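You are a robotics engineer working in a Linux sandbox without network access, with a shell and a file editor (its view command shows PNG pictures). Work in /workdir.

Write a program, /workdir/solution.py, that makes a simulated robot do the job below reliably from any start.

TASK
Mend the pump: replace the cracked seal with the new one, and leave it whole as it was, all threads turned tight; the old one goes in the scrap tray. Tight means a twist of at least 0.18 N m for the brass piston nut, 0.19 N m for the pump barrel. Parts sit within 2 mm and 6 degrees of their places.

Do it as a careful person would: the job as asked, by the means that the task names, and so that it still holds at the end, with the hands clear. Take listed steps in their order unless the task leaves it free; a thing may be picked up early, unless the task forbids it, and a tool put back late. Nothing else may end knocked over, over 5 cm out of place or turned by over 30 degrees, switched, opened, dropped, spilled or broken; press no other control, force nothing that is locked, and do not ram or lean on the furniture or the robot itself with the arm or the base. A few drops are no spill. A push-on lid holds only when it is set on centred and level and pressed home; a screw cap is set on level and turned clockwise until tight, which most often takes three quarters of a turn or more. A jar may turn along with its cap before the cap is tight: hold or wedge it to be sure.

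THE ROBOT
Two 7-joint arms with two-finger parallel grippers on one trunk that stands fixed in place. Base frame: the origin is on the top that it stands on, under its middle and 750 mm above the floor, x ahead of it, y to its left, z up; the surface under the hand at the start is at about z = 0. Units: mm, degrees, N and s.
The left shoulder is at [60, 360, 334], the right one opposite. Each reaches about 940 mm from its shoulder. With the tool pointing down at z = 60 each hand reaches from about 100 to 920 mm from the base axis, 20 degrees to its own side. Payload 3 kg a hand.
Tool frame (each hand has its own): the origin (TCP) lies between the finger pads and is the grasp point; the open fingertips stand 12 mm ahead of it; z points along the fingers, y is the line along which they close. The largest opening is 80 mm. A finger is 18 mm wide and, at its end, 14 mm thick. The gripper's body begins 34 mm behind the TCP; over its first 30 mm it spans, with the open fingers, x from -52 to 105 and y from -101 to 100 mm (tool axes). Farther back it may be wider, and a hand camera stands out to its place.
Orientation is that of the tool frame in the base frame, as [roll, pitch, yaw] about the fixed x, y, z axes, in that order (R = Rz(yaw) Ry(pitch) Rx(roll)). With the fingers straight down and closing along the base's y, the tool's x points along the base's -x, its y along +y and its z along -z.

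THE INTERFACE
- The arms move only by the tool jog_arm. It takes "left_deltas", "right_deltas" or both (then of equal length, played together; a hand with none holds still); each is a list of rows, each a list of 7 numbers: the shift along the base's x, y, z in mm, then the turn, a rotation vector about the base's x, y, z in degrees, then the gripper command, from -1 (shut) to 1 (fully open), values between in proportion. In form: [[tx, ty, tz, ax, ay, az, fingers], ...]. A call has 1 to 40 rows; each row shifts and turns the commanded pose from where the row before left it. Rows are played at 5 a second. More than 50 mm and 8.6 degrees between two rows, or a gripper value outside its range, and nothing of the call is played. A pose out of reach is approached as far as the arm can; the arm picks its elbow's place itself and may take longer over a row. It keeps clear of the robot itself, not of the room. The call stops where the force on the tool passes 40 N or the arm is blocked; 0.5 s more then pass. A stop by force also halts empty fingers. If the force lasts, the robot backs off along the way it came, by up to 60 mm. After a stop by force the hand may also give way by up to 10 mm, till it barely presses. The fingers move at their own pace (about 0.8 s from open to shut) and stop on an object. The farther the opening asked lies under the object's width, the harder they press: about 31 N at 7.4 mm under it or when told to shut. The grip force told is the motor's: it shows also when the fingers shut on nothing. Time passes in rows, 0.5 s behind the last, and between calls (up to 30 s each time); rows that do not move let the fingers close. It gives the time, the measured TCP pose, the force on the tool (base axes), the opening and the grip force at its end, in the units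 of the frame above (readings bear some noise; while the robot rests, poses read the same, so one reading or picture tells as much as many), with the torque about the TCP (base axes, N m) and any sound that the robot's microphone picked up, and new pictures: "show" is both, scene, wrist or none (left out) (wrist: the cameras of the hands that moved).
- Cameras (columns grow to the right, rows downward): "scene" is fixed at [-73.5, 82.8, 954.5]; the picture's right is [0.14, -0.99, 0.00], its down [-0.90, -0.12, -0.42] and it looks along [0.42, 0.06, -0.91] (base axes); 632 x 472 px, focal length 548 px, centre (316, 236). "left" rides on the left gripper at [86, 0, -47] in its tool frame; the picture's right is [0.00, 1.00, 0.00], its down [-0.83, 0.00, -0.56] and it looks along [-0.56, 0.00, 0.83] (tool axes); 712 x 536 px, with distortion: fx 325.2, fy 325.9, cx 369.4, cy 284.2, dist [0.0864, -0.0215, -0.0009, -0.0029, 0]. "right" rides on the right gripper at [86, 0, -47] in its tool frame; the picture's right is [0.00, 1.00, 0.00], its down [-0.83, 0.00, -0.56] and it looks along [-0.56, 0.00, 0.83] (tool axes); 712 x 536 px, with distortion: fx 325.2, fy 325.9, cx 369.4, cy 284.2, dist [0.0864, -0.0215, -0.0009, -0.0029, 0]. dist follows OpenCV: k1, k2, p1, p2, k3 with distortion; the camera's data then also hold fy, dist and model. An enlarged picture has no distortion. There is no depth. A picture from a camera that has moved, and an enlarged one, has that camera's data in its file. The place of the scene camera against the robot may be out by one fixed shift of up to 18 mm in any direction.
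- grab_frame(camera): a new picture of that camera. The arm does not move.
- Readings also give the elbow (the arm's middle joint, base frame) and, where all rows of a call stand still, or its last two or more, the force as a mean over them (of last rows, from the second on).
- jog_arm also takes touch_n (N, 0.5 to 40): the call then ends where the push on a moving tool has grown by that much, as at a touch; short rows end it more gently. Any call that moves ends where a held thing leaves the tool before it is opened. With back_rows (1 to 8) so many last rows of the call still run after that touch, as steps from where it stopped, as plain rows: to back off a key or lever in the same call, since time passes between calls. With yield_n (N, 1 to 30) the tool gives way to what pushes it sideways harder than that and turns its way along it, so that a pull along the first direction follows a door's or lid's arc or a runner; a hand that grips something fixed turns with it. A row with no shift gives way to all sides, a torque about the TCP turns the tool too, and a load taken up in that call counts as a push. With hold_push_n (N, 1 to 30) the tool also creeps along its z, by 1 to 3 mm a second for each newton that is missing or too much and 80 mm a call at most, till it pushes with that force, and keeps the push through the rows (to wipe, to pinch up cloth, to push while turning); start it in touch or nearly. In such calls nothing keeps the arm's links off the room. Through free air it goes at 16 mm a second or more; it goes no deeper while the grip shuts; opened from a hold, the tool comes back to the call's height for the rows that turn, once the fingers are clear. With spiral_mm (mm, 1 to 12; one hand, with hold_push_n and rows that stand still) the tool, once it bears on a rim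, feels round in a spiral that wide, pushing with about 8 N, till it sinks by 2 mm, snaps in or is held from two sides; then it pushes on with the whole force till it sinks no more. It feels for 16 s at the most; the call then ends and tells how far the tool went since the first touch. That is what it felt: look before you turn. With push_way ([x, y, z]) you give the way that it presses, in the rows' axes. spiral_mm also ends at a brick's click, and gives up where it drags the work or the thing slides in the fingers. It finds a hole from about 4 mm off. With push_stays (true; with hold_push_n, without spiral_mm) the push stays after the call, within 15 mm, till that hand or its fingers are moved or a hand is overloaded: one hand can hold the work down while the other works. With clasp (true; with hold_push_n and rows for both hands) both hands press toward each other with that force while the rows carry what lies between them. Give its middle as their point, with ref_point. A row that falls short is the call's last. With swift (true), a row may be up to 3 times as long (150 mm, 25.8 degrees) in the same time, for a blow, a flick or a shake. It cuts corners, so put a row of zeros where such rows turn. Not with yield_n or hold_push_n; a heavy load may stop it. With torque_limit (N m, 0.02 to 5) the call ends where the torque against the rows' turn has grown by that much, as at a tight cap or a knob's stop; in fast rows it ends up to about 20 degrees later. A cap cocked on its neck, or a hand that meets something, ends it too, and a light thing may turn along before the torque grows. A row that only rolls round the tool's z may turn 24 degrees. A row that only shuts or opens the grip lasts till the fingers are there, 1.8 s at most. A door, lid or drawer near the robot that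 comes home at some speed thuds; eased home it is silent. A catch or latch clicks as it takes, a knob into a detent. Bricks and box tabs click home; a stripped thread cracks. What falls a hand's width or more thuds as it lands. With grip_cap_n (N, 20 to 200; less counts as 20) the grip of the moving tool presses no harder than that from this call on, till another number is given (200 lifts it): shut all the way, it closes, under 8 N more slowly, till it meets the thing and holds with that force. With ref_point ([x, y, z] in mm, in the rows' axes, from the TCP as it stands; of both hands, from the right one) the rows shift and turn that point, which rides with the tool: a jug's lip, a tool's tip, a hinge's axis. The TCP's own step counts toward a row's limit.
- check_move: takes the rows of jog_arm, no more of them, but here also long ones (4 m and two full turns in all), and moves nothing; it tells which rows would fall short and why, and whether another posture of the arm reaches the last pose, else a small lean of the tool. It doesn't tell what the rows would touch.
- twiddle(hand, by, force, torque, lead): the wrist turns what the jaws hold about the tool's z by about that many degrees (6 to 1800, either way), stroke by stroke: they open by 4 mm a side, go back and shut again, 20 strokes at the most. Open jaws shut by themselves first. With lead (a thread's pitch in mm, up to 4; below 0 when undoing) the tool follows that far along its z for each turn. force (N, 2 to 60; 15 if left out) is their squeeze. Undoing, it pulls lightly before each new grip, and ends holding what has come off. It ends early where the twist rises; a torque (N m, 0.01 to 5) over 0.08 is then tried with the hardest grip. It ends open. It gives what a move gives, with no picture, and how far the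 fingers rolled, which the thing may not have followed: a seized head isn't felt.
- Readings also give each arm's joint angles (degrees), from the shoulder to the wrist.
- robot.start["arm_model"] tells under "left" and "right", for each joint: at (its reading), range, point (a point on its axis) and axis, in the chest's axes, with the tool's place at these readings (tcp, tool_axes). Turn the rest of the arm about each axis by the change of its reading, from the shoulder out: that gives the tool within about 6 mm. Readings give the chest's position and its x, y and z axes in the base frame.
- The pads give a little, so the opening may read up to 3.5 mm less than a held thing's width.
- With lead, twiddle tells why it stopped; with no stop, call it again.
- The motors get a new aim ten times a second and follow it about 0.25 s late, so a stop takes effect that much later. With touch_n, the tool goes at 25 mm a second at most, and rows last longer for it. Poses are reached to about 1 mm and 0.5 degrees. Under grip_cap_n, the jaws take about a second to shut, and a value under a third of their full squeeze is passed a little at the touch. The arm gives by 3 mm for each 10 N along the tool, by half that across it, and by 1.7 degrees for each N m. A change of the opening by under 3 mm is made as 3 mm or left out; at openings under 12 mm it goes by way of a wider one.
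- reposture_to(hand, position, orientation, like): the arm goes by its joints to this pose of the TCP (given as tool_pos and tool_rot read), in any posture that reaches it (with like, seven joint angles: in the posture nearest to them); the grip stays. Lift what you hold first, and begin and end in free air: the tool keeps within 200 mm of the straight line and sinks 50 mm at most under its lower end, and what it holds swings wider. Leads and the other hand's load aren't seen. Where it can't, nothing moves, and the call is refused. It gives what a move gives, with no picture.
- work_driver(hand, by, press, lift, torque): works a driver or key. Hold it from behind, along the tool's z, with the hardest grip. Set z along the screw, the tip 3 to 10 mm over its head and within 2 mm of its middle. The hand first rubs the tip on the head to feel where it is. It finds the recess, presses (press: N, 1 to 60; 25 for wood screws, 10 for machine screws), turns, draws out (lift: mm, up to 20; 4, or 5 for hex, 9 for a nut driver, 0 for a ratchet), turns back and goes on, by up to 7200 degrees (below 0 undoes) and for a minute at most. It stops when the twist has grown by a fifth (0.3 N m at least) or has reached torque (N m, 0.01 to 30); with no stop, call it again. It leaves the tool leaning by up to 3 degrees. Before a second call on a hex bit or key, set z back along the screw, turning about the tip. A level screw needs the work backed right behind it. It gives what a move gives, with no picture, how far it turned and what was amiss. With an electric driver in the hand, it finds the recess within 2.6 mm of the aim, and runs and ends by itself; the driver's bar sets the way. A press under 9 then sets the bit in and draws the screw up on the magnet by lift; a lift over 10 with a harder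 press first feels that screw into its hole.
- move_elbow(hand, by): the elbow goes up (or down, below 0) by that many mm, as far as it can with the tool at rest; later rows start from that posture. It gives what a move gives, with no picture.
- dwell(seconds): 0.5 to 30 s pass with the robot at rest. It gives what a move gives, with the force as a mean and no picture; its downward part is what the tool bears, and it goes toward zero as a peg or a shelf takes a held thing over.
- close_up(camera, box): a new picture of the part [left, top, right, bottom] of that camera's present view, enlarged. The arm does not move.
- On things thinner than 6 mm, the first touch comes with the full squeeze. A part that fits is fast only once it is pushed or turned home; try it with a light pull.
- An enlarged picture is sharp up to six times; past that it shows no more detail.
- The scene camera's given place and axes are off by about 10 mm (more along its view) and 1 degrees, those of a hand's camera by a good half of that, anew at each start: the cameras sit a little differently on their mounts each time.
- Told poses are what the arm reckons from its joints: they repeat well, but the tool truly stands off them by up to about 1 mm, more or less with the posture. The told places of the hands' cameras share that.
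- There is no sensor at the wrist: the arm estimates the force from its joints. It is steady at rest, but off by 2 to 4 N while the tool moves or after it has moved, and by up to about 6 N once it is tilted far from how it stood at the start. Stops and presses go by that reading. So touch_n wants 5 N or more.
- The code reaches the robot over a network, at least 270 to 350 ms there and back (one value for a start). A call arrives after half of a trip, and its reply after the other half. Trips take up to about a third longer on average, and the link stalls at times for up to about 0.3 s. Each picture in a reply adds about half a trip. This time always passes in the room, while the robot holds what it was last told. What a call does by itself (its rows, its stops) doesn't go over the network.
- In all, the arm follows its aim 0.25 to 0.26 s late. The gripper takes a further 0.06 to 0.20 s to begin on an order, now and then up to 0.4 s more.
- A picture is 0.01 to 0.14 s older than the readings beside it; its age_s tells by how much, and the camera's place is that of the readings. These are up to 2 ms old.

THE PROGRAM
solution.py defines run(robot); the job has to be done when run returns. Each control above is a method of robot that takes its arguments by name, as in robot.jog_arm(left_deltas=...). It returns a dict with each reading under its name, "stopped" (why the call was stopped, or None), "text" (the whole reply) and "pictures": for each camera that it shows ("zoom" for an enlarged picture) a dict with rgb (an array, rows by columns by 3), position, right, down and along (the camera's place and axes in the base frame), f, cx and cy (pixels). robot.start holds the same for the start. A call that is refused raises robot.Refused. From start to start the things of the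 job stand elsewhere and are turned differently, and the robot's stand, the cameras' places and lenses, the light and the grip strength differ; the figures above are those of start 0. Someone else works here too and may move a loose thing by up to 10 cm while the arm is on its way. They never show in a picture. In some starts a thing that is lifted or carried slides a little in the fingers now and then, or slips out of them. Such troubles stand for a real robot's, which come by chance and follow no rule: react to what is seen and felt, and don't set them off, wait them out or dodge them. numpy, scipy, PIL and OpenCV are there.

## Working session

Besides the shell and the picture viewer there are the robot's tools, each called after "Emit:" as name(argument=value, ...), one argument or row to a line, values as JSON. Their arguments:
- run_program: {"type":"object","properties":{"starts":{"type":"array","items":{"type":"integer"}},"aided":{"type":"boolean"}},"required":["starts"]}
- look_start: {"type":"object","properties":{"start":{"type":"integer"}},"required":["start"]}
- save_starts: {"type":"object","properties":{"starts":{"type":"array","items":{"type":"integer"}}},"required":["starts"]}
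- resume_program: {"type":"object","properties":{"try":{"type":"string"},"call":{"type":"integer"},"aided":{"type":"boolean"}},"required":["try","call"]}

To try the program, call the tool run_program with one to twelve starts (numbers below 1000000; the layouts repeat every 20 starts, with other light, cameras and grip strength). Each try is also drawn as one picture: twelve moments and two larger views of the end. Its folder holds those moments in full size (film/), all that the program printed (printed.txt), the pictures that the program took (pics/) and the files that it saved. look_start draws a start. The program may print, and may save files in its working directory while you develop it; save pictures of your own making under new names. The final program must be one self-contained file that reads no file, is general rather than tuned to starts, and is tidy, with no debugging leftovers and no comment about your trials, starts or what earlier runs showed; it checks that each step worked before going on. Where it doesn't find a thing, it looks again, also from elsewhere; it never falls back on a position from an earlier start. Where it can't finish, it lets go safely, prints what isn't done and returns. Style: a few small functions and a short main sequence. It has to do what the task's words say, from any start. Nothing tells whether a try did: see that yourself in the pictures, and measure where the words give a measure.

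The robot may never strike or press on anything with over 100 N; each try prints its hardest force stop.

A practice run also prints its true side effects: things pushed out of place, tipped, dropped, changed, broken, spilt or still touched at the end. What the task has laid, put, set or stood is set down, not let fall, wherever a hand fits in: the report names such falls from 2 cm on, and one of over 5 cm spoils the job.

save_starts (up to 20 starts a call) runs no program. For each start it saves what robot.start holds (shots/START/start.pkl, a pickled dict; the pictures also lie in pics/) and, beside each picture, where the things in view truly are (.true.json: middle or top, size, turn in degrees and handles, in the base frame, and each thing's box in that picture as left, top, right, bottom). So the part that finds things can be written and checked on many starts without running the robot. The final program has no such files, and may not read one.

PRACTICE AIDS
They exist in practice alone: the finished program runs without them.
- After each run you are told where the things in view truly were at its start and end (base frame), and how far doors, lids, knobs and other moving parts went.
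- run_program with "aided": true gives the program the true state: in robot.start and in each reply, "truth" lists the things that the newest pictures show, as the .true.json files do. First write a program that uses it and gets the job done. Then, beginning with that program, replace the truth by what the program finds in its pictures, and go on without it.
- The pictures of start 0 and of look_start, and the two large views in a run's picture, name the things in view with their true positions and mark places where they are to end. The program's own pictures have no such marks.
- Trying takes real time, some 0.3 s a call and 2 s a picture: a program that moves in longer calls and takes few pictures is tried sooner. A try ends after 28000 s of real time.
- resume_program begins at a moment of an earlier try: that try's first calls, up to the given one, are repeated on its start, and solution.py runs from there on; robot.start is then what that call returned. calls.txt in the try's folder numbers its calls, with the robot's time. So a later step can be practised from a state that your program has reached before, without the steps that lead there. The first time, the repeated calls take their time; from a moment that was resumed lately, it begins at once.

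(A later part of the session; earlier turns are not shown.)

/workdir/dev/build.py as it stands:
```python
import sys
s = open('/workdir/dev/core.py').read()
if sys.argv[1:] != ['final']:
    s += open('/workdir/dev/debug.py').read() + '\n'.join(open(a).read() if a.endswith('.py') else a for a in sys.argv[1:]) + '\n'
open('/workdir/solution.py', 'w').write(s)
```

Emit:
resume_program(
  try="043_start174",
  call=736,
  aided=true,
)

```text
start 174: the program ran to its end; ended at 981 s after 50 calls; force stops 1, the hardest at 40 N; side effects: pump barrel is still touched; picture: runs/047_start174/film.png
truly, at the start (base frame, mm): new seal middle [21.0, -213.0, 7.0], turned 24.0 degrees; pump barrel middle [155.0, -40.0, 84.0], turned -90.0 degrees; scrap tray top [225.0, -224.0, 4.0], turned -62.0 degrees; pump leaflet middle [425.0, -76.0, 133.0], turned -86.0 degrees; bell leaflet middle [439.0, -770.0, 133.0], turned -90.0 degrees
truly, at the end (base frame, mm): pump barrel middle [155.0, -40.0, 84.0], turned -1.0 degrees; cracked seal middle [225.0, -227.0, 11.0], turned -75.0 degrees; scrap tray top [225.0, -224.0, 4.0], turned -62.0 degrees; scrap tray middle [225.0, -224.0, 13.0], turned -62.0 degrees; pump leaflet middle [425.0, -76.0, 133.0], turned -86.0 degrees; bell leaflet middle [439.0, -770.0, 133.0], turned -90.0 degrees; cream gear wheel middle [225.0, -635.0, 5.0], turned -90.0 degrees; red thumb lever middle [140.0, -572.0, 8.0], turned -76.0 degrees
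barrel grip 27.0 [(0.0, 0.06), (0.4, -0.38), (1.4, -0.29), (2.5, -0.2), (3.8, -0.22), (4.5, 0.0), (5.4, -0.08), (6.2, -0.28), (7.7, -0.04), (8.3, -0.1), (9.4, 0.05), (10.6, -0.3), (11.9, -0.12), (12.9, -0.17), (13.8, 0.0), (17.0, -0.02), (19.9, -0.01), (22.8, 0.0), (25.6, 0.01), (28.8, -0.22), (31.7, -0.11), (34.8, -0.09), (37.8, 0.08)]
ution.py", line 1500, in run
    try: _run(_Robot(robot))
         ~~~~^^^^^^^^^^^^^^^
  File "solution.py", line 1391, in run
    fitter.attempt(fitter.stand_back)
    ~~~~~~~~~~~~~~^^^^^^^^^^^^^^^^^^^
  File "solution.py", line 1484, in _attempt2
    if HOOK: HOOK(self, n)
             ~~~~^^^^^^^^^
  File "solution.py", line 1526, in HOOK
    raise SystemError('measured')
SystemError: measured

clock 981, calls 50, checks 22, step 7
```

```bash
cd /workdir && ls dev tmp | head -120; grep -l "torque" runs/0[0-2]*/solution.py | head -40; ls runs | head -60 | tr '\n' ' '
```

```text
dev:
brief.sh
build.py
core.py
core_v0.py
core_v1.py
core_v2.py
core_v3.py
core_v4.py
core_v5.py
core_v6.py
core_v7.py
core_v8.py
ctx.sh
debug.py
ed.py
final_v8.py
fix1.npy
fix15.npy
fix18.npy
lg.sh
prof.py
prof2.py
t_dims.py
t_examine.py
t_fallen.py
t_fit.py
t_map.py
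t_room.py
vis.py

tmp:
a.png
col.py
e1.py
e2.py
e3.py
e4.py
e5.py
e6.py
exp011.py
exp012.py
exp013.py
f1.png
f15.png
f18.png
fk.py
fk2.py
hook_barrel.py
hook_drop.py
hook_flip.py
hook_nut.py
hook_onpump.py
hook_park.py
hook_stroke.py
hook_topple.py
hook_torque.py
log.txt
m.png
m0.png
m1.png
m12.png
m136.png
m18.png
m2.png
m6.png
map.png
null.py
probe.py
prof.py
sv.py
t102.py
t122.py
t136.py
tb.py
tc.py
two.png
vb.py
vb2.py
wall.py
wall2.py
runs/011_start1/solution.py
runs/011_start15/solution.py
runs/011_start18/solution.py
runs/012_start1/solution.py
runs/012_start18/solution.py
runs/013_start15/solution.py
runs/013_start18/solution.py
runs/013_start3/solution.py
runs/014_start1/solution.py
runs/014_start14/solution.py
runs/014_start2/solution.py
runs/014_start3/solution.py
runs/015_start21/solution.py
runs/015_start22/solution.py
runs/015_start23/solution.py
runs/015_start34/solution.py
runs/016_start22/solution.py
runs/016_start24/solution.py
runs/016_start25/solution.py
runs/016_start26/solution.py
runs/016_start27/solution.py
runs/016_start28/solution.py
runs/016_start29/solution.py
runs/016_start30/solution.py
runs/016_start31/solution.py
runs/016_start32/solution.py
runs/016_start34/solution.py
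runs/016_start36/solution.py
runs/017_start18/solution.py
runs/017_start20/solution.py
runs/017_start22/solution.py
runs/017_start24/solution.py
runs/017_start26/solution.py
runs/017_start29/solution.py
runs/017_start31/solution.py
runs/017_start32/solution.py
runs/017_start33/solution.py
runs/017_start34/solution.py
runs/017_start36/solution.py
runs/018_start30/solution.py
002_start1 003_start1 004_start1 005_start1 006_start1 006_start2 007_start1 008_start1 009_start12 009_start14 009_start16 009_start2 009_start6 009_start9 010_start0 010_start1 010_start3 010_start4 010_start5 010_start7 010_start8 011_start1 011_start15 011_start18 012_start1 012_start18 013_start15 013_start18 013_start3 014_start1 014_start14 014_start2 014_start3 015_start21 015_start22 015_start23 015_start34 016_start22 016_start24 016_start25 016_start26 016_start27 016_start28 016_start29 016_start30 016_start31 016_start32 016_start34 016_start36 017_start18 017_start20 017_start22 017_start24 017_start26 017_start29 017_start31 017_start32 017_start33 017_start34 017_start36 
```

```bash
cd /workdir && for f in tmp/exp011.py tmp/exp012.py tmp/exp013.py; do echo "== $f"; tail -45 $f | cut -c1-200; done | head -150; for r in 011_start1 012_start1 013_start15 013_start18 013_start3; do echo == $r; tail -12 runs/$r/printed.txt | cut -c1-260; done
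```

```text
== tmp/exp011.py
    R.to(yaw=180); look(R, 'barrel low', [*P, 115], 45)
    R.to([*P, 118], step=20); R.settle(P)
    if not unscrew(R, 'barrel', 51, 2): return
    R.to([*P, 215], step=15); look(R, 'barrel held', R.pos + [0, 0, -35], 70)
    R.to([*B, 215], 60); R.to([*B, 100]); lower(R, B, 75, 'barrel down')
    R.fingers(75); R.to([*B, 160]); R.fingers(36)
    R.to([*P, 160], 0); look(R, 'nut cracked on pump', [*P, 103], 35)
    R.to([*P, 114.5], step=20); R.settle(P)
    if not unscrew(R, 'nut', 24.5, 1): return
    R.to([*P, 160], step=15); look(R, 'nut held', R.pos + [0, 0, -10], 28)
    R.to([*N, 160], 90); R.to([*N, 38]); lower(R, N, 15, 'nut down')
    R.fingers(60); R.to([*N, 160]); R.to([*P, 160], 60); look(R, 'cracked on pump', [*P, 95], 35)
    R.to([*P, 101], step=20); R.settle(P); R.fingers(0); R.say('grip old')
    R.to([*P, 112], step=4); R.say('up'); R.to([*P, 150]); look(R, 'cracked held', R.pos + [0, 0, -7], 32)
    R.to([*T, 150], 0); R.to([*T, 32]); lower(R, T, 10, 'old down'); R.fingers(56)
    R.to([*T, 150], show='wrist'); look(R, 'cracked in tray', [*T, 10], 70)
    R.to([*P, 150], 60); look(R, 'bare piston', [*P, 90], 35)
    R.to([*S, 150], 60); look(R, 'new on bench', [*S, 7], 40)
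    R.to([*S, 50]); look(R, 'new on bench', [*S, 7], 35)
    R.to([*S, 14], step=15); R.settle(S); R.fingers(0); R.say('grip new')
    R.to([*S, 140]); R.to([*P, 140]); look(R, 'new held', R.pos + [0, 0, -7], 32)
    R.to([*P, 122]); R.settle(P + off); lower(R, R.aim[:2], 96, 'new on stud')
    if R.pos[2] > 104:
        R.jog([[0, 0, 0, 0, 0, 0, -1]] * 2, hold_push_n=8, spiral_mm=4); R.say('spiral')
    R.fingers(60); R.to([*P, 150]); look(R, 'new on pump', [*P, 95], 35)
    R.to([*N, 150], 90); look(R, 'nut on bench', [*N, 13], 35)
    R.to([*N, 60]); look(R, 'nut on bench', [*N, 13], 30)
    R.to([*N, 24.5], step=15); R.settle(N); R.fingers(0); R.say('grip nut')
    R.to([*N, 150]); R.to([*P, 150], w=185); look(R, 'nut held', R.pos + [0, 0, -10], 28)
    R.to([*P, 135]); R.settle(P + off); lower(R, R.aim[:2], 110, 'nut on stud')
    if R.pos[2] > 123:
        R.jog([[0, 0, 0, 0, 0, 0, -1]] * 2, hold_push_n=8, spiral_mm=4); R.say('spiral')
    R.fingers(34); R.to([*P, R.pos[2]]); R.settle(P)
    screw(R, 'nut', 24.5, 1, 0.2)
    R.fingers(40); R.to([*P, 160]); R.fingers(80); look(R, 'nut new on pump', [*P, 103], 35)
    R.to([*B, 160], 60); look(R, 'barrel on bench', [*B, 85], 45)
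    R.to([*B, 88], step=20); R.settle(B); R.fingers(0); R.say('grip barrel')
    R.to([*B, 215]); R.to([*P, 215], w=185); look(R, 'barrel held', R.pos + [0, 0, -35], 70)
    R.to([*P, 195]); R.settle(P + off); lower(R, R.aim[:2], 112, 'barrel on')
    if R.pos[2] > 128:
        R.jog([[0, 0, 0, 0, 0, 0, -1]] * 2, hold_push_n=8, spiral_mm=4); R.say('spiral')
        lower(R, R.aim[:2], 112, 'barrel on')
    R.fingers(60); R.to([*P, R.pos[2]]); R.settle(P)
    screw(R, 'barrel', 51, 2, 0.25)
    R.fingers(80); R.to([*P, 200]); look(R, 'barrel end', [*P, 100], 55)
== tmp/exp012.py
    A.grip = G(width + 9); rows += A.roll_rows(w - A.wrist())
    A.grip = -1; rows += [[0, 0, 0, 0, 0, 0, -1]]
    return rows
def brief(A, tag, name=None):
    m = A.rot.as_matrix(); r = A.r
    keys = ('clock', 'left_', 'right_', 'chest', 'right joints')
    txt = ' | '.join(l for l in r['text'].split('\n') if not l.startswith(keys))
    print(tag, 't=%.0f z=%.1f yaw=%.0f Tz=%.2f Fz=%.1f w=%.1f g=%.0f' % (r['clock'], A.pos[2], np.degrees(np.arctan2(-m[1, 0], -m[0, 0])), A.torque[2], A.force[2], A.width, r[A.side + '_finger_force']
def unscrew(A, name, width, pitch):
    for k in range(14):
        A.jog(regrip(A, width, -75, 0 if k == 0 else -4 + pitch * 0.72) + A.roll_rows(260))
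        z0 = A.pos[2]
        A.go(A.aim + [0, 0, 4])
        if A.pos[2] - z0 > 2.5: print('free after', k + 1); return True
def study(A, name, width, pitch):
    A.jog(regrip(A, width, -75, 0)); A.jog(still(A)); brief(A, 'gripped', name)
    T = []
    for i in range(5): A.jog(still(A, 5)); T.append(A.torque[2])
    print('rest rows', T); T = []
    for i in range(4): A.take(A.robot.dwell(seconds=2)); T.append(A.torque[2])
    print('dwell', T)
    A.jog(A.roll_rows(260) + still(A)); brief(A, 'undone', name)
    A.jog(regrip(A, width, 100, 0))
    A.take(A.robot.twiddle(hand=A.side, by=400, force=25, torque=0.3, lead=pitch)); A.sync(); A.grip = G(A.width); brief(A, 'twiddle', name)
    A.jog(regrip(A, width, -75, 0) + A.roll_rows(260)+ still(A)); brief(A, 'undone', name)
    A.jog(regrip(A, width, 185, 0))
    for i in range(4):
        if A.wrist() < -40: A.jog(regrip(A, width, 185, 0))
        A.jog(A.roll_rows(-75 - A.wrist(), 10), torque_limit=0.25); brief(A, 'slow limit')
        A.jog(still(A)); brief(A, '  rest', name)
    A.jog(regrip(A, width, 185, 0)); A.jog(still(A)); brief(A, 'regripped', name)
    for i in range(14):
        A.jog(A.roll_rows(-8, 4) + still(A)); brief(A, '  step', name)
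def run(robot):
    L = Arm(robot, 'left'); R = Arm(robot, 'right')
    L.take(robot.reposture_to(hand='left', position=[280, 590, 400], orientation=[180, 0, 180], like=[-45, -40, 0, 145, 0, 75, -45]))
    R.to([*P, 260], 0); R.to([*P, 160]); R.to([*P, 118], step=20)
    study(R, 'barrel', 51, 2)
    if not unscrew(R, 'barrel', 51, 2): return
    B = (200, 130)
    R.to([*P, 215], step=15); R.to([*B, 215], 60); R.to([*B, 100]); R.to([*B, 75], touch_n=6, step=3)
    R.fingers(75); R.to([*B, 160]); R.fingers(36)
    R.to([*P, 160], 0); R.to([*P, 114.5], step=20)
    study(R, 'nut', 24.5, 1)
    R.fingers(60); R.to([*P, 200])
== tmp/exp013.py
        A.jog(regrip(A, 24.5, -75, 0) + A.roll_rows(120), grip_cap_n=200)
        y = Y(A)
        print('  loosen', y0, '->', y)
        if (y - y0) % 360 > 40 and (y - y0) % 360 < 300: return y
def study(A, cap):
    print('cap', cap)
    loosen(A)
    out = []
    for k in range(3):
        A.jog(regrip(A, 24.5, 185, 0) + A.roll_rows(-260), grip_cap_n=cap); out.append(Y(A))
    print(' fast', out, 'grip', A.r['right_finger_force']); out = []
    A.jog(regrip(A, 24.5, 185, 0))
    for k in range(2):
        A.jog(A.roll_rows(-120, 4)); out.append(Y(A))
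    print(' slow 4', out); out = []
    A.jog(regrip(A, 24.5, 185, 0))
    for k in range(2):
        A.jog(A.roll_rows(-40, 1)); out.append(Y(A))
    print(' slow 1', out); out = []
    for k in range(6):
        A.jog(regrip(A, 24.5, 100 + 5 * k, 0) + A.roll_rows(-25, 3)); out.append(Y(A))
    print(' regrips', out)
def curve(A):
    y = loosen(A)
    A.jog(regrip(A, 24.5, 120, 0))
    y = Y(A)
    A.jog(A.roll_rows(-((y + 90) % 360 - 66)))
    out = []
    for k in range(34):
        A.jog(A.roll_rows(-3) + still(A, 2)); out.append((Y(A), A.torque[2], A.width))
    print('curve', ' '.join('%d:%.2f:%.1f' % o for o in out))
def run(robot):
    L = Arm(robot, 'left'); R = Arm(robot, 'right')
    L.take(robot.reposture_to(hand='left', position=[280, 590, 400], orientation=[180, 0, 180], like=[-45, -40, 0, 145, 0, 75, -45]))
    R.to([*P, 260], w=-75); R.to([*P, 160]); R.to([*P, 118], step=20)
    if not unscrew(R, 'barrel', 51, 2): return
    B = (200, 130)
    if R.to([*P, 215], step=15)['stopped']: print('slipped'); return
    R.to([*B, 215]); R.to([*B, 100]); R.to([*B, 75], touch_n=6, step=3)
    R.fingers(75); R.to([*B, 160]); R.fingers(36)
    R.to([*P, 160], w=-75); R.to([*P, 115], step=20)
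    study(R, 200)
    if R.r['right_finger_force'] > 35: study(R, 25)
    curve(R); curve(R)
    R.fingers(60); R.to([*P, 200])
== 011_start1
      pump barrel [355.0, 110.0, 88.0] yaw -165.0 tilt 0 [34.0, 142.0]
 tighten t=351.2 pos [354.9 110.  121.1] err [ 0.   0.  -0.1] yaw -148.9 lean [-0.2  0.1] F [ 2.2 -0.1  1.3] T [ 0.16  0.38 -0.11] w 51.0 27.1 q [  -2   39   60  123  -49   47 -121]  
      pump barrel [355.0, 110.0, 88.0] yaw -171.0 tilt 0 [34.0, 142.0]
 tighten t=353.1 pos [354.9 110.  121.1] err [ 0.   0.  -0.1] yaw -154.6 lean [-0.2  0.1] F [1.8 1.2 1.1] T [-0.07  0.37 -0.06] w 51.0 27.1 q [  -1   39   59  123  -48   46 -116]  
      pump barrel [355.0, 110.0, 87.0] yaw -177.0 tilt 0 [33.0, 141.0]
 tighten t=354.9 pos [354.9 110.1 121.1] err [ 0.   0.1 -0.1] yaw -160.7 lean [-0.1  0.1] F [1.9 1.5 2.6] T [ 0.1   0.46 -0.19] w 51.0 27.4 q [   0   38   58  123  -47   45 -110]  
      pump barrel [355.0, 110.0, 87.0] yaw 177.0 tilt 0 [33.0, 141.0]
 tighten t=356.8 pos [354.9 110.1 121.1] err [ 0.   0.1 -0.1] yaw -166.8 lean [-0.1  0.1] F [1.  0.3 1. ] T [ 0.18  0.23 -0.14] w 51.0 27.3 q [   1   37   58  123  -46   45 -105]  
      pump barrel [355.0, 110.0, 87.0] yaw 171.0 tilt 0 [33.0, 141.0]
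 tighten t=358.6 pos [354.9 110.1 121.1] err [ 0.   0.1 -0.1] yaw -172.6 lean [-0.1  0.1] F [ 1.8 -1.1  0.9] T [0.33 0.49 0.01] w 51.0 27.1 q [   1   36   57  124  -45   44 -100]  
      pump barrel [355.0, 110.0, 87.0] yaw 165.0 tilt 0 [33.0, 141.0]
      pump barrel [355.0, 110.0, 87.0] yaw 165.0 tilt 0 [33.0, 141.0]
== 012_start1
  step t=348 z=141.6 yaw=-141 Tz=0.01 Fz=-0.5 w=11.8 g=27 None stops so far: 1, the hardest at 40 N
  step t=351 z=141.5 yaw=-149 Tz=-0.19 Fz=-0.3 w=11.5 g=27 None stops so far: 1, the hardest at 40 N
  step t=353 z=141.4 yaw=-157 Tz=-0.24 Fz=1.1 w=10.7 g=27 None stops so far: 1, the hardest at 40 N
  step t=357 z=143.1 yaw=-165 Tz=-0.22 Fz=3.0 w=6.3 g=27 None stops so far: 1, the hardest at 40 N
  step t=359 z=143.1 yaw=-173 Tz=0.06 Fz=-0.2 w=6.3 g=27 None stops so far: 1, the hardest at 40 N
  step t=363 z=143.0 yaw=179 Tz=-0.12 Fz=2.8 w=6.3 g=27 None stops so far: 1, the hardest at 40 N
  step t=366 z=143.0 yaw=171 Tz=-0.04 Fz=3.2 w=6.5 g=27 None stops so far: 1, the hardest at 40 N
  step t=368 z=142.9 yaw=163 Tz=-0.16 Fz=1.5 w=6.3 g=27 None stops so far: 1, the hardest at 40 N
  step t=371 z=142.9 yaw=155 Tz=-0.01 Fz=4.0 w=6.3 g=28 None stops so far: 1, the hardest at 40 N
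  step t=374 z=142.8 yaw=147 Tz=-0.13 Fz=4.6 w=6.5 g=27 None stops so far: 1, the hardest at 40 N
  step t=376 z=142.7 yaw=139 Tz=-0.16 Fz=2.4 w=6.3 g=27 None stops so far: 1, the hardest at 40 N
  step t=379 z=142.6 yaw=131 Tz=-0.08 Fz=1.9 w=6.3 g=27 None stops so far: 1, the hardest at 40 N
== 013_start15
   >> right hand out of reach, approached as far as the arm can: row 1 (row 1: the arm would meet the robot's body; short by 0.0 mm and 3.0 degrees) | right joints allow a turn about the tool's z of: [0.0, -360.0]
   >> right hand out of reach, approached as far as the arm can: row 1 (row 1: the arm would meet the robot's body; short by 0.0 mm and 3.0 degrees) | right joints allow a turn about the tool's z of: [0.0, -360.0]
   >> right hand out of reach, approached as far as the arm can: row 1 (row 1: the arm would meet the robot's body; short by 0.0 mm and 3.0 degrees) | right joints allow a turn about the tool's z of: [0.0, -360.0]
   >> right hand out of reach, approached as far as the arm can: row 1 (row 1: the arm would meet the robot's body; short by 0.0 mm and 3.0 degrees) | right joints allow a turn about the tool's z of: [0.0, -360.0]
   >> right hand out of reach, approached as far as the arm can: row 1 (row 1: the arm would meet the robot's body; short by 0.0 mm and 3.0 degrees) | right joints allow a turn about the tool's z of: [0.0, -360.0]
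   >> right hand out of reach, approached as far as the arm can: row 1 (row 1: the arm would meet the robot's body; short by 0.0 mm and 3.0 degrees) | right joints allow a turn about the tool's z of: [0.0, -360.0]
   >> right hand out of reach, approached as far as the arm can: row 1 (row 1: the arm would meet the robot's body; short by 0.0 mm and 3.0 degrees) | right joints allow a turn about the tool's z of: [0.0, -360.0]
   >> right hand out of reach, approached as far as the arm can: row 1 (row 1: the arm would meet the robot's body; short by 0.0 mm and 3.0 degrees) | right joints allow a turn about the tool's z of: [0.0, -360.0]
   >> right hand out of reach, approached as far as the arm can: row 1 (row 1: the arm would meet the robot's body; short by 0.0 mm and 3.0 degrees) | right joints allow a turn about the tool's z of: [0.0, -360.0]
   >> right hand out of reach, approached as far as the arm can: row 1 (row 1: the arm would meet the robot's body; short by 0.0 mm and 3.0 degrees) | right joints allow a turn about the tool's z of: [0.0, -360.0]
curve -92:0.10:24.3 -92:0.05:24.3 -92:0.04:24.3 -92:-0.07:24.3 -92:-0.07:24.3 -92:-0.08:24.3 -92:-0.04:24.3 -92:0.05:24.3 -92:-0.06:24.3 -92:-0.04:24.3 -92:-0.03:24.3 -92:-0.08:24.3 -92:0.07:24.3 -92:-0.02:24.3 -92:-0.05:24.3 -92:-0.03:24.3 -92:-0.01:24.3 -92:
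   >> right hand out of reach, approached as far as the arm can: row 2 (row 2: the arm would meet the robot's body; short by 16.0 mm and 0.0 degrees) | right joints allow a turn about the tool's z of: [0.0, -360.0]
== 013_start18
   >> right hand out of reach, approached as far as the arm can: row 1 (row 1: the arm would meet the robot's body; short by 0.0 mm and 3.0 degrees) | right joints allow a turn about the tool's z of: [0.0, -360.0]
   >> right hand out of reach, approached as far as the arm can: row 1 (row 1: the arm would meet the robot's body; short by 0.0 mm and 3.0 degrees) | right joints allow a turn about the tool's z of: [0.0, -360.0]
   >> right hand out of reach, approached as far as the arm can: row 1 (row 1: the arm would meet the robot's body; short by 0.0 mm and 3.0 degrees) | right joints allow a turn about the tool's z of: [0.0, -360.0]
   >> right hand out of reach, approached as far as the arm can: row 1 (row 1: the arm would meet the robot's body; short by 0.0 mm and 3.0 degrees) | right joints allow a turn about the tool's z of: [0.0, -360.0]
   >> right hand out of reach, approached as far as the arm can: row 1 (row 1: the arm would meet the robot's body; short by 0.0 mm and 3.0 degrees) | right joints allow a turn about the tool's z of: [0.0, -360.0]
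   >> right hand out of reach, approached as far as the arm can: row 1 (row 1: the arm would meet the robot's body; short by 0.0 mm and 3.0 degrees) | right joints allow a turn about the tool's z of: [0.0, -360.0]
   >> right hand out of reach, approached as far as the arm can: row 1 (row 1: the arm would meet the robot's body; short by 0.0 mm and 3.0 degrees) | right joints allow a turn about the tool's z of: [0.0, -360.0]
   >> right hand out of reach, approached as far as the arm can: row 1 (row 1: the arm would meet the robot's body; short by 0.0 mm and 3.0 degrees) | right joints allow a turn about the tool's z of: [0.0, -360.0]
   >> right hand out of reach, approached as far as the arm can: row 1 (row 1: the arm would meet the robot's body; short by 0.0 mm and 3.0 degrees) | right joints allow a turn about the tool's z of: [0.0, -360.0]
   >> right hand out of reach, approached as far as the arm can: row 1 (row 1: the arm would meet the robot's body; short by 0.0 mm and 3.0 degrees) | right joints allow a turn about the tool's z of: [0.0, -360.0]
curve -100:0.25:23.5 -100:0.10:23.5 -100:0.22:23.5 -100:0.03:23.5 -100:0.03:23.5 -100:0.19:23.5 -100:0.05:23.5 -100:0.14:23.5 -100:0.10:23.5 -100:-0.02:23.5 -100:0.11:23.5 -100:0.05:23.5 -100:0.09:23.5 -100:0.15:23.5 -100:0.15:23.5 -100:0.13:23.5 -100:-0.02:23
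   >> right hand out of reach, approached as far as the arm can: row 2 (row 2: the arm would meet the robot's body; short by 17.0 mm and 0.0 degrees) | right joints allow a turn about the tool's z of: [0.0, -360.0]
== 013_start3
   >> right hand out of reach, approached as far as the arm can: row 1 (row 1: the arm would meet the robot's body; short by 0.0 mm and 3.0 degrees) | right joints allow a turn about the tool's z of: [0.0, -360.0]
   >> right hand out of reach, approached as far as the arm can: row 1 (row 1: the arm would meet the robot's body; short by 0.0 mm and 3.0 degrees) | right joints allow a turn about the tool's z of: [0.0, -360.0]
   >> right hand out of reach, approached as far as the arm can: row 1 (row 1: the arm would meet the robot's body; short by 0.0 mm and 3.0 degrees) | right joints allow a turn about the tool's z of: [0.0, -360.0]
   >> right hand out of reach, approached as far as the arm can: row 1 (row 1: the arm would meet the robot's body; short by 0.0 mm and 3.0 degrees) | right joints allow a turn about the tool's z of: [0.0, -360.0]
   >> right hand out of reach, approached as far as the arm can: row 1 (row 1: the arm would meet the robot's body; short by 0.0 mm and 3.0 degrees) | right joints allow a turn about the tool's z of: [0.0, -360.0]
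   >> right hand out of reach, approached as far as the arm can: row 1 (row 1: the arm would meet the robot's body; short by 0.0 mm and 3.0 degrees) | right joints allow a turn about the tool's z of: [0.0, -360.0]
   >> right hand out of reach, approached as far as the arm can: row 1 (row 1: the arm would meet the robot's body; short by 0.0 mm and 3.0 degrees) | right joints allow a turn about the tool's z of: [0.0, -360.0]
   >> right hand out of reach, approached as far as the arm can: row 1 (row 1: the arm would meet the robot's body; short by 0.0 mm and 3.0 degrees) | right joints allow a turn about the tool's z of: [0.0, -360.0]
   >> right hand out of reach, approached as far as the arm can: row 1 (row 1: the arm would meet the robot's body; short by 0.0 mm and 3.0 degrees) | right joints allow a turn about the tool's z of: [0.0, -360.0]
   >> right hand out of reach, approached as far as the arm can: row 1 (row 1: the arm would meet the robot's body; short by 0.0 mm and 3.0 degrees) | right joints allow a turn about the tool's z of: [0.0, -360.0]
curve -92:0.22:24.2 -92:0.11:24.2 -92:0.16:24.2 -92:0.04:24.2 -92:0.06:24.2 -92:0.05:24.2 -92:0.10:24.2 -92:-0.02:24.2 -92:0.06:24.2 -92:0.04:24.2 -92:0.06:24.2 -92:-0.01:24.2 -92:0.05:24.2 -92:0.10:24.2 -92:0.08:24.2 -92:0.05:24.2 -92:0.05:24.2 -92:0.05:24.2 
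   >> right hand out of reach, approached as far as the arm can: row 2 (row 2: the arm would meet the robot's body; short by 5.0 mm and 0.0 degrees) | right joints allow a turn about the tool's z of: [0.0, -360.0]
```

```bash
cd /workdir && for r in 013_start15 013_start18 013_start3; do echo == $r; grep -v ">> " runs/$r/printed.txt | cut -c1-520 | head -24; done; ls runs | grep -v "^0[2-4]" | tail -5; cat tmp/hook_nut.py tmp/hook_stroke.py | head -70
```

```text
== 013_start15
free after 5
cap 200
  loosen -90.0 -> -90.0
  loosen -90.0 -> -90.0
  loosen -90.0 -> -89.0
  loosen -89.0 -> -80.0
  loosen -80.0 -> 30.0
 fast [-89.0, -90.0, -91.0] grip 25.5
 slow 4 [-91.0, -91.0]
 slow 1 [-91.0, -91.0]
 regrips [-91.0, -91.0, -92.0, -92.0, -92.0, -92.0]
  loosen -92.0 -> -92.0
  loosen -92.0 -> -91.0
  loosen -91.0 -> -91.0
  loosen -91.0 -> -91.0
  loosen -91.0 -> -91.0
curve -92:0.19:24.3 -92:0.09:24.3 -92:0.08:24.3 -92:0.17:24.3 -92:0.11:24.3 -92:0.12:24.3 -92:0.07:24.3 -92:0.11:24.3 -92:0.17:24.3 -92:0.16:24.3 -92:0.09:24.3 -92:0.14:24.3 -92:0.15:24.3 -92:0.11:24.3 -92:0.19:24.3 -92:0.12:24.3 -92:0.06:24.2 -92:0.11:24.2 -92:0.11:24.2 -92:0.14:24.2 -92:0.17:24.2 -92:0.13:24.2 -92:0.18:24.2 -92:0.09:24.2 -92:0.12:24.2 -92:0.17:24.2 -92:0.13:24.2 -92:0.16:24.2 -92:0.13:24.2 -92:0.15:24.2 -92:0.06:24.2 -92:0.07:24.2 -92:0.15:24.2 -92:0.18:24.2
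  loosen -92.0 -> -92.0
  loosen -92.0 -> -92.0
  loosen -92.0 -> -92.0
  loosen -92.0 -> -92.0
  loosen -92.0 -> -91.0
curve -92:0.10:24.3 -92:0.05:24.3 -92:0.04:24.3 -92:-0.07:24.3 -92:-0.07:24.3 -92:-0.08:24.3 -92:-0.04:24.3 -92:0.05:24.3 -92:-0.06:24.3 -92:-0.04:24.3 -92:-0.03:24.3 -92:-0.08:24.3 -92:0.07:24.3 -92:-0.02:24.3 -92:-0.05:24.3 -92:-0.03:24.3 -92:-0.01:24.3 -92:-0.07:24.3 -92:-0.04:24.3 -92:-0.08:24.3 -92:-0.04:24.3 -92:0.03:24.3 -92:-0.03:24.3 -92:-0.01:24.3 -92:-0.04:24.3 -92:-0.05:24.3 -92:-0.03:24.3 -92:-0.02:24.3 -92:-0.02:24.3 -92:-0.03:24.3 -92:-0.03:24.3 -92:-0.05:24.3 -92:-0.02:24.3 -92:-0.04:24.3
== 013_start18
free after 5
cap 200
  loosen -90.0 -> 30.0
 fast [-96.0, -96.0, -98.0] grip 43.3
 slow 4 [-98.0, -98.0]
 slow 1 [-98.0, -99.0]
 regrips [-99.0, -99.0, -99.0, -99.0, -99.0, -99.0]
cap 25
  loosen -99.0 -> -99.0
  loosen -99.0 -> -99.0
  loosen -99.0 -> -99.0
  loosen -99.0 -> -99.0
  loosen -99.0 -> -99.0
 fast [-99.0, -99.0, -99.0] grip 24.7
 slow 4 [-99.0, -99.0]
 slow 1 [-99.0, -99.0]
 regrips [-99.0, -99.0, -100.0, -100.0, -100.0, -100.0]
  loosen -100.0 -> -99.0
  loosen -99.0 -> -99.0
  loosen -99.0 -> -99.0
  loosen -99.0 -> -99.0
  loosen -99.0 -> -99.0
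curve -100:0.14:23.5 -100:0.03:23.5 -100:0.00:23.5 -100:-0.03:23.5 -100:0.03:23.5 -100:-0.07:23.5 -100:0.00:23.5 -100:-0.05:23.5 -100:-0.07:23.5 -100:-0.01:23.5 -100:-0.04:23.5 -100:0.06:23.5 -100:0.04:23.5 -100:-0.04:23.5 -100:0.09:23.5 -100:-0.05:23.5 -100:0.07:23.5 -100:-0.08:23.5 -100:0.02:23.5 -100:0.08:23.5 -100:0.07:23.5 -100:-0.04:23.5 -100:0.07:23.5 -100:-0.05:23.5 -100:0.05:23.5 -100:-0.06:23.5 -100:-0.04:23.5 -100:0.06:23.5 -100:0.03:23.5 -100:0.05:23.5 -100:0.09:23.5 -100:-0.07:23.5 -100:-0.07:23.5 -100
  loosen -100.0 -> -100.0
== 013_start3
free after 5
cap 200
  loosen -90.0 -> -6.0
 fast [-91.0, -91.0, -91.0] grip 31.6
 slow 4 [-91.0, -92.0]
 slow 1 [-92.0, -92.0]
 regrips [-92.0, -92.0, -92.0, -92.0, -92.0, -92.0]
  loosen -92.0 -> -92.0
  loosen -92.0 -> -92.0
  loosen -92.0 -> -92.0
  loosen -92.0 -> -92.0
  loosen -92.0 -> -91.0
curve -92:0.30:24.2 -92:0.31:24.2 -92:0.26:24.2 -92:0.33:24.2 -92:0.23:24.2 -92:0.24:24.2 -92:0.25:24.2 -92:0.33:24.2 -92:0.27:24.2 -92:0.22:24.2 -92:0.21:24.2 -92:0.22:24.2 -92:0.28:24.2 -92:0.24:24.2 -92:0.19:24.2 -92:0.21:24.2 -92:0.32:24.2 -92:0.20:24.2 -92:0.27:24.2 -92:0.21:24.2 -92:0.22:24.2 -92:0.20:24.2 -92:0.24:24.2 -92:0.23:24.2 -92:0.18:24.2 -92:0.19:24.2 -92:0.31:24.2 -92:0.28:24.2 -92:0.15:24.2 -92:0.21:24.2 -92:0.22:24.2 -92:0.25:24.2 -92:0.24:24.2 -92:0.27:24.2
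  loosen -92.0 -> -92.0
  loosen -92.0 -> -92.0
  loosen -92.0 -> -92.0
  loosen -92.0 -> -92.0
  loosen -92.0 -> -91.0
curve -92:0.22:24.2 -92:0.11:24.2 -92:0.16:24.2 -92:0.04:24.2 -92:0.06:24.2 -92:0.05:24.2 -92:0.10:24.2 -92:-0.02:24.2 -92:0.06:24.2 -92:0.04:24.2 -92:0.06:24.2 -92:-0.01:24.2 -92:0.05:24.2 -92:0.10:24.2 -92:0.08:24.2 -92:0.05:24.2 -92:0.05:24.2 -92:0.05:24.2 -92:0.12:24.2 -92:0.09:24.2 -92:0.02:24.2 -92:0.04:24.2 -92:0.02:24.2 -92:0.10:24.2 -92:0.10:24.2 -92:0.09:24.2 -92:0.04:24.2 -92:0.11:24.2 -92:0.05:24.2 -92:0.08:24.2 -92:0.10:24.2 -92:0.03:24.2 -92:0.09:24.2 -92:0.08:23.9
018_start61
018_start66
018_start71
018_start76
019_start31
def HOOK(f, n):
    if n != 2 or apart(f.bench.pump, (355, 110)) > 10: return
    arm = f.use(f.main); robot = arm.robot
    low, high = f.take_stand(NUT); mid = (low + high) / 2
    def yaw():
        return [t['yaw'] for t in robot.grab_frame(camera=arm.side)['truth'] if 'nut' in t['name']]
    def undo():
        f.stroke(NUT, mid - 50, mid + 50); arm.open(33); _say('EXP undone', yaw())
    def tw(**k):
        arm.jog(arm.roll_rows(mid - arm.pose.yaw))
        arm.reply = r = robot.twiddle(hand=arm.side, **k); arm.fingers = arm.reading('width') / 40 - 1
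        _say('EXP twiddle', k, yaw(), [l for l in r['text'].split('\n') if l.startswith(('fingers', 'stopped', 'strokes', 'sound'))])
    undo()
    for force in (5, 10, 15, 20):
        tw(by=130, force=force)
    for k in range(3):
        f.stroke(NUT, high, low, 0, 33); g = arm.reading('finger_force'); arm.open(33); _say('EXP stroke', g, yaw())
    for shut in (0, 1):
        for limit in (0.15, 0.22, 0.3, 0.4, 0.5):
            arm.jog(arm.finger_rows(33) + arm.roll_rows(mid + 45 - arm.pose.yaw) + (arm.finger_rows(0) if shut else []) + arm.rise_rows(0, 2))
            arm.reply = r = robot.jog_arm(**{arm.side + '_deltas': np.array(arm.roll_rows(-90, 6), float).tolist()}, torque_limit=limit)
            _say('EXP limit', shut, limit, (r['stopped'] or '')[:18], arm.reading('torque')[2])
    for shut in (0, 1):
        arm.jog(arm.finger_rows(33) + arm.roll_rows(mid + 45 - arm.pose.yaw) + (arm.finger_rows(0) if shut else []) + arm.rise_rows(0, 2))
        T = []
        for k in range(12):
            arm.jog(arm.roll_rows(-7, 8)); T.append(float(arm.reading('torque')[2]))
        _say('EXP samples', shut, T, round(np.mean(T), 3))
    arm.open(33); _say('EXP after', yaw())
    for torque in (0.18, 0.25):
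        undo(); tw(by=300, force=15, torque=torque, lead=1)
    raise SystemError('end of experiment')
def HOOK(f, n):
    if n != 2: return
    f.use(f.main); f.locate(NUT)
    low, high = f.take_stand(NUT); arm = f.arm
    def stroke(start, end, step):
        rows = arm.finger_rows(33) + arm.roll_rows(start - arm.pose.yaw, step) + arm.finger_rows(0) + arm.roll_rows(end - start, step)
        try: arm.jog(rows, grip_cap_n=200); return 0
        except Mishap: 
            arm.jog(arm.finger_rows(33)); arm.move(usual_hold(NUT).pose(at_height(arm.pump, 91.5), arm.pose.yaw)); return 1
    for k in range(2): stroke(low, high, 23.5)
    for name, step in (('fast', 23.5), ('slow', 13), ('fast', 23.5), ('slow', 13)):
        t0 = _time.time(); c0 = _S['clock']
        stops = [stroke(*ab, step) for k in range(6) for ab in ((low, high), (low, high), (high, low), (high, low))]
        _say('EXP', name, ''.join(map(str, stops)), _S['clock'] - c0, arm.reading('joint angles').round())
    arm.jog(arm.finger_rows(33))
    for step in (23.5,):
        for sgn in (1, -1):
            arm.jog(arm.roll_rows((low if sgn > 0 else high) - arm.pose.yaw))
            for k in range(5):
                arm.jog(arm.roll_rows(sgn * (high - low) / 5)); _say('EXP q', arm.reading('joint angles').round(), arm.reading('elbow'), arm.pose.place)
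    _say('EXP', arm.robot.start['arm_model'][arm.side]['range'])
    raise SystemError('end')
```

```bash
cd /workdir && grep -h "torque grew" runs/043_*/log.txt | grep "::" | sed -E 's/.*\] \[([^]]*)\] \[[^]]*\]$/\1/' | awk -F, '{s+=$3;n++;q+=$3*$3} END{print n, s/n, sqrt(q/n-(s/n)^2)}'; for r in runs/043_*; do echo -n "$r: "; grep "tighten" $r/log.txt | sed -E 's/.*tighten \(([a-z]+).*-> (T|F).* w [0-9.]+ ([0-9.]+).*/\1 \2 \3/' | awk '{printf "%s%s ", ($1!=p? " | "$1" "$3"N ":""), $2; p=$1}'; echo; done
```

```text
72 -0.0551389 0.173989
runs/043_start160:  | nut 32.9N T T T  | barrel 19.7N T T T 
runs/043_start161:  | nut 31.3N T T T  | barrel 18.4N T T T 
runs/043_start162:  | nut 28.1N T F T T  | barrel 14.8N T T T 
runs/043_start165:  | nut 30.8N T T T  | barrel 19.0N T T T 
runs/043_start166:  | nut 28.5N T F T T  | barrel 15.1N T T T 
runs/043_start169:  | nut 32.1N T T T  | barrel 19.3N T T T 
runs/043_start170:  | nut 35.1N T T T  | barrel 21.4N T T T 
runs/043_start171:  | nut 29.9N T T T  | barrel 22.5N T T T 
runs/043_start172:  | nut 30.3N T T T  | barrel 20.1N T T T 
runs/043_start173:  | nut 34.7N T T T  | barrel 19.7N T T T 
runs/043_start174:  | nut 27.1N T T T  | barrel 16.6N T T T 
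runs/043_start176:  | nut 29.5N T T F T  | barrel 18.1N T T T 
```

```bash
cd /workdir && for f in $(grep -l "EXP samples" runs/*/log.txt); do echo == $f; grep "EXP" $f | sed -E 's/^ *[0-9.]+ #[0-9]+ +//' | cut -c1-230; done | head -90
```

```text
== runs/017_start18/log.txt
EXP undone [-17.0]
EXP twiddle {'by': 130, 'force': 5} [-85.0] ['fingers rolled: 130.0', 'strokes: 2']
EXP twiddle {'by': 130, 'force': 10} [-92.0] ['fingers rolled: 60.0', 'strokes: 4', 'stopped: it turns too hard, or the strokes slip, at about 0.67 N m']
EXP twiddle {'by': 130, 'force': 15} [-92.0] ['fingers rolled: 64.0', 'strokes: 4', 'stopped: it turns too hard, or the strokes slip, at about 0.53 N m']
EXP twiddle {'by': 130, 'force': 20} [-93.0] ['fingers rolled: 2.0', 'strokes: 3', 'stopped: it turns too hard, or the strokes slip, at about 0.56 N m']
EXP stroke 31.3 [-94.0]
EXP stroke 30.7 [-94.0]
EXP stroke 31.6 [-95.0]
EXP limit 0 0.15  0.01
EXP limit 0 0.22  -0.17
EXP limit 0 0.3  -0.06
EXP limit 0 0.4  -0.03
EXP limit 0 0.5  -0.03
EXP limit 1 0.15 stopped in row 2 ( 0.0
EXP limit 1 0.22 stopped in row 2 ( -0.16
EXP limit 1 0.3 stopped in row 2 ( 0.19
EXP limit 1 0.4 stopped in row 3 ( -0.11
EXP limit 1 0.5 stopped in row 2 ( 0.03
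EXP samples 0 [0.05, -0.09, -0.05, -0.05, 0.05, -0.18, -0.04, 0.07, -0.08, 0.0, -0.07, -0.06] -0.038
EXP samples 1 [0.3, 0.21, 0.3, 0.01, 0.07, 0.41, 0.29, 0.19, 0.15, -0.1, 0.49, 0.51] 0.236
EXP after [-97.0]
EXP undone [-96.0]
EXP twiddle {'by': 300, 'force': 15, 'torque': 0.18, 'lead': 1} [-96.0] ['fingers rolled: 46.0', 'strokes: 2', 'stopped: the twist at the wrist rose to the torque asked for']
EXP undone [-96.0]
EXP twiddle {'by': 300, 'force': 15, 'torque': 0.25, 'lead': 1} [-96.0] ['fingers rolled: 300.0', 'strokes: 4']
== runs/017_start24/log.txt
EXP undone [-18.0]
EXP twiddle {'by': 130, 'force': 5} [-86.0] ['fingers rolled: 130.0', 'strokes: 2']
EXP twiddle {'by': 130, 'force': 10} [-86.0] ['fingers rolled: 130.0', 'strokes: 5']
EXP twiddle {'by': 130, 'force': 15} [-87.0] ['fingers rolled: 130.0', 'strokes: 2']
EXP twiddle {'by': 130, 'force': 20} [-87.0] ['fingers rolled: 88.0', 'strokes: 4', 'stopped: it turns too hard, or the strokes slip, at about 0.44 N m']
EXP stroke 23.1 [-90.0]
EXP stroke 23.3 [-91.0]
EXP stroke 22.8 [-91.0]
EXP limit 0 0.15  -0.15
EXP limit 0 0.22  -0.04
EXP limit 0 0.3  -0.11
EXP limit 0 0.4  -0.17
EXP limit 0 0.5  -0.14
EXP limit 1 0.15 stopped in row 2 ( -0.08
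EXP limit 1 0.22 stopped in row 9 ( -0.11
EXP limit 1 0.3 stopped in row 15  -0.12
EXP limit 1 0.4 stopped in row 15  -0.17
EXP limit 1 0.5  -0.24
EXP samples 0 [-0.03, -0.06, -0.12, -0.1, -0.14, -0.1, -0.18, -0.07, -0.06, -0.11, 0.01, -0.11] -0.089
EXP samples 1 [0.11, 0.04, -0.08, -0.05, 0.1, 0.18, 0.07, 0.03, -0.1, -0.18, 0.21, 0.13] 0.038
EXP after [-92.0]
EXP undone [-91.0]
EXP twiddle {'by': 300, 'force': 15, 'torque': 0.18, 'lead': 1} [-91.0] ['fingers rolled: 2.0', 'strokes: 2', 'stopped: the twist at the wrist rose to the torque asked for']
EXP undone [-91.0]
EXP twiddle {'by': 300, 'force': 15, 'torque': 0.25, 'lead': 1} [-91.0] ['fingers rolled: 22.0', 'strokes: 2', 'stopped: the twist at the wrist rose to the torque asked for']
```

```bash
cd /workdir && python3 dev/build.py final && cmp solution.py dev/final_v8.py && echo restored
```

```text
restored
```

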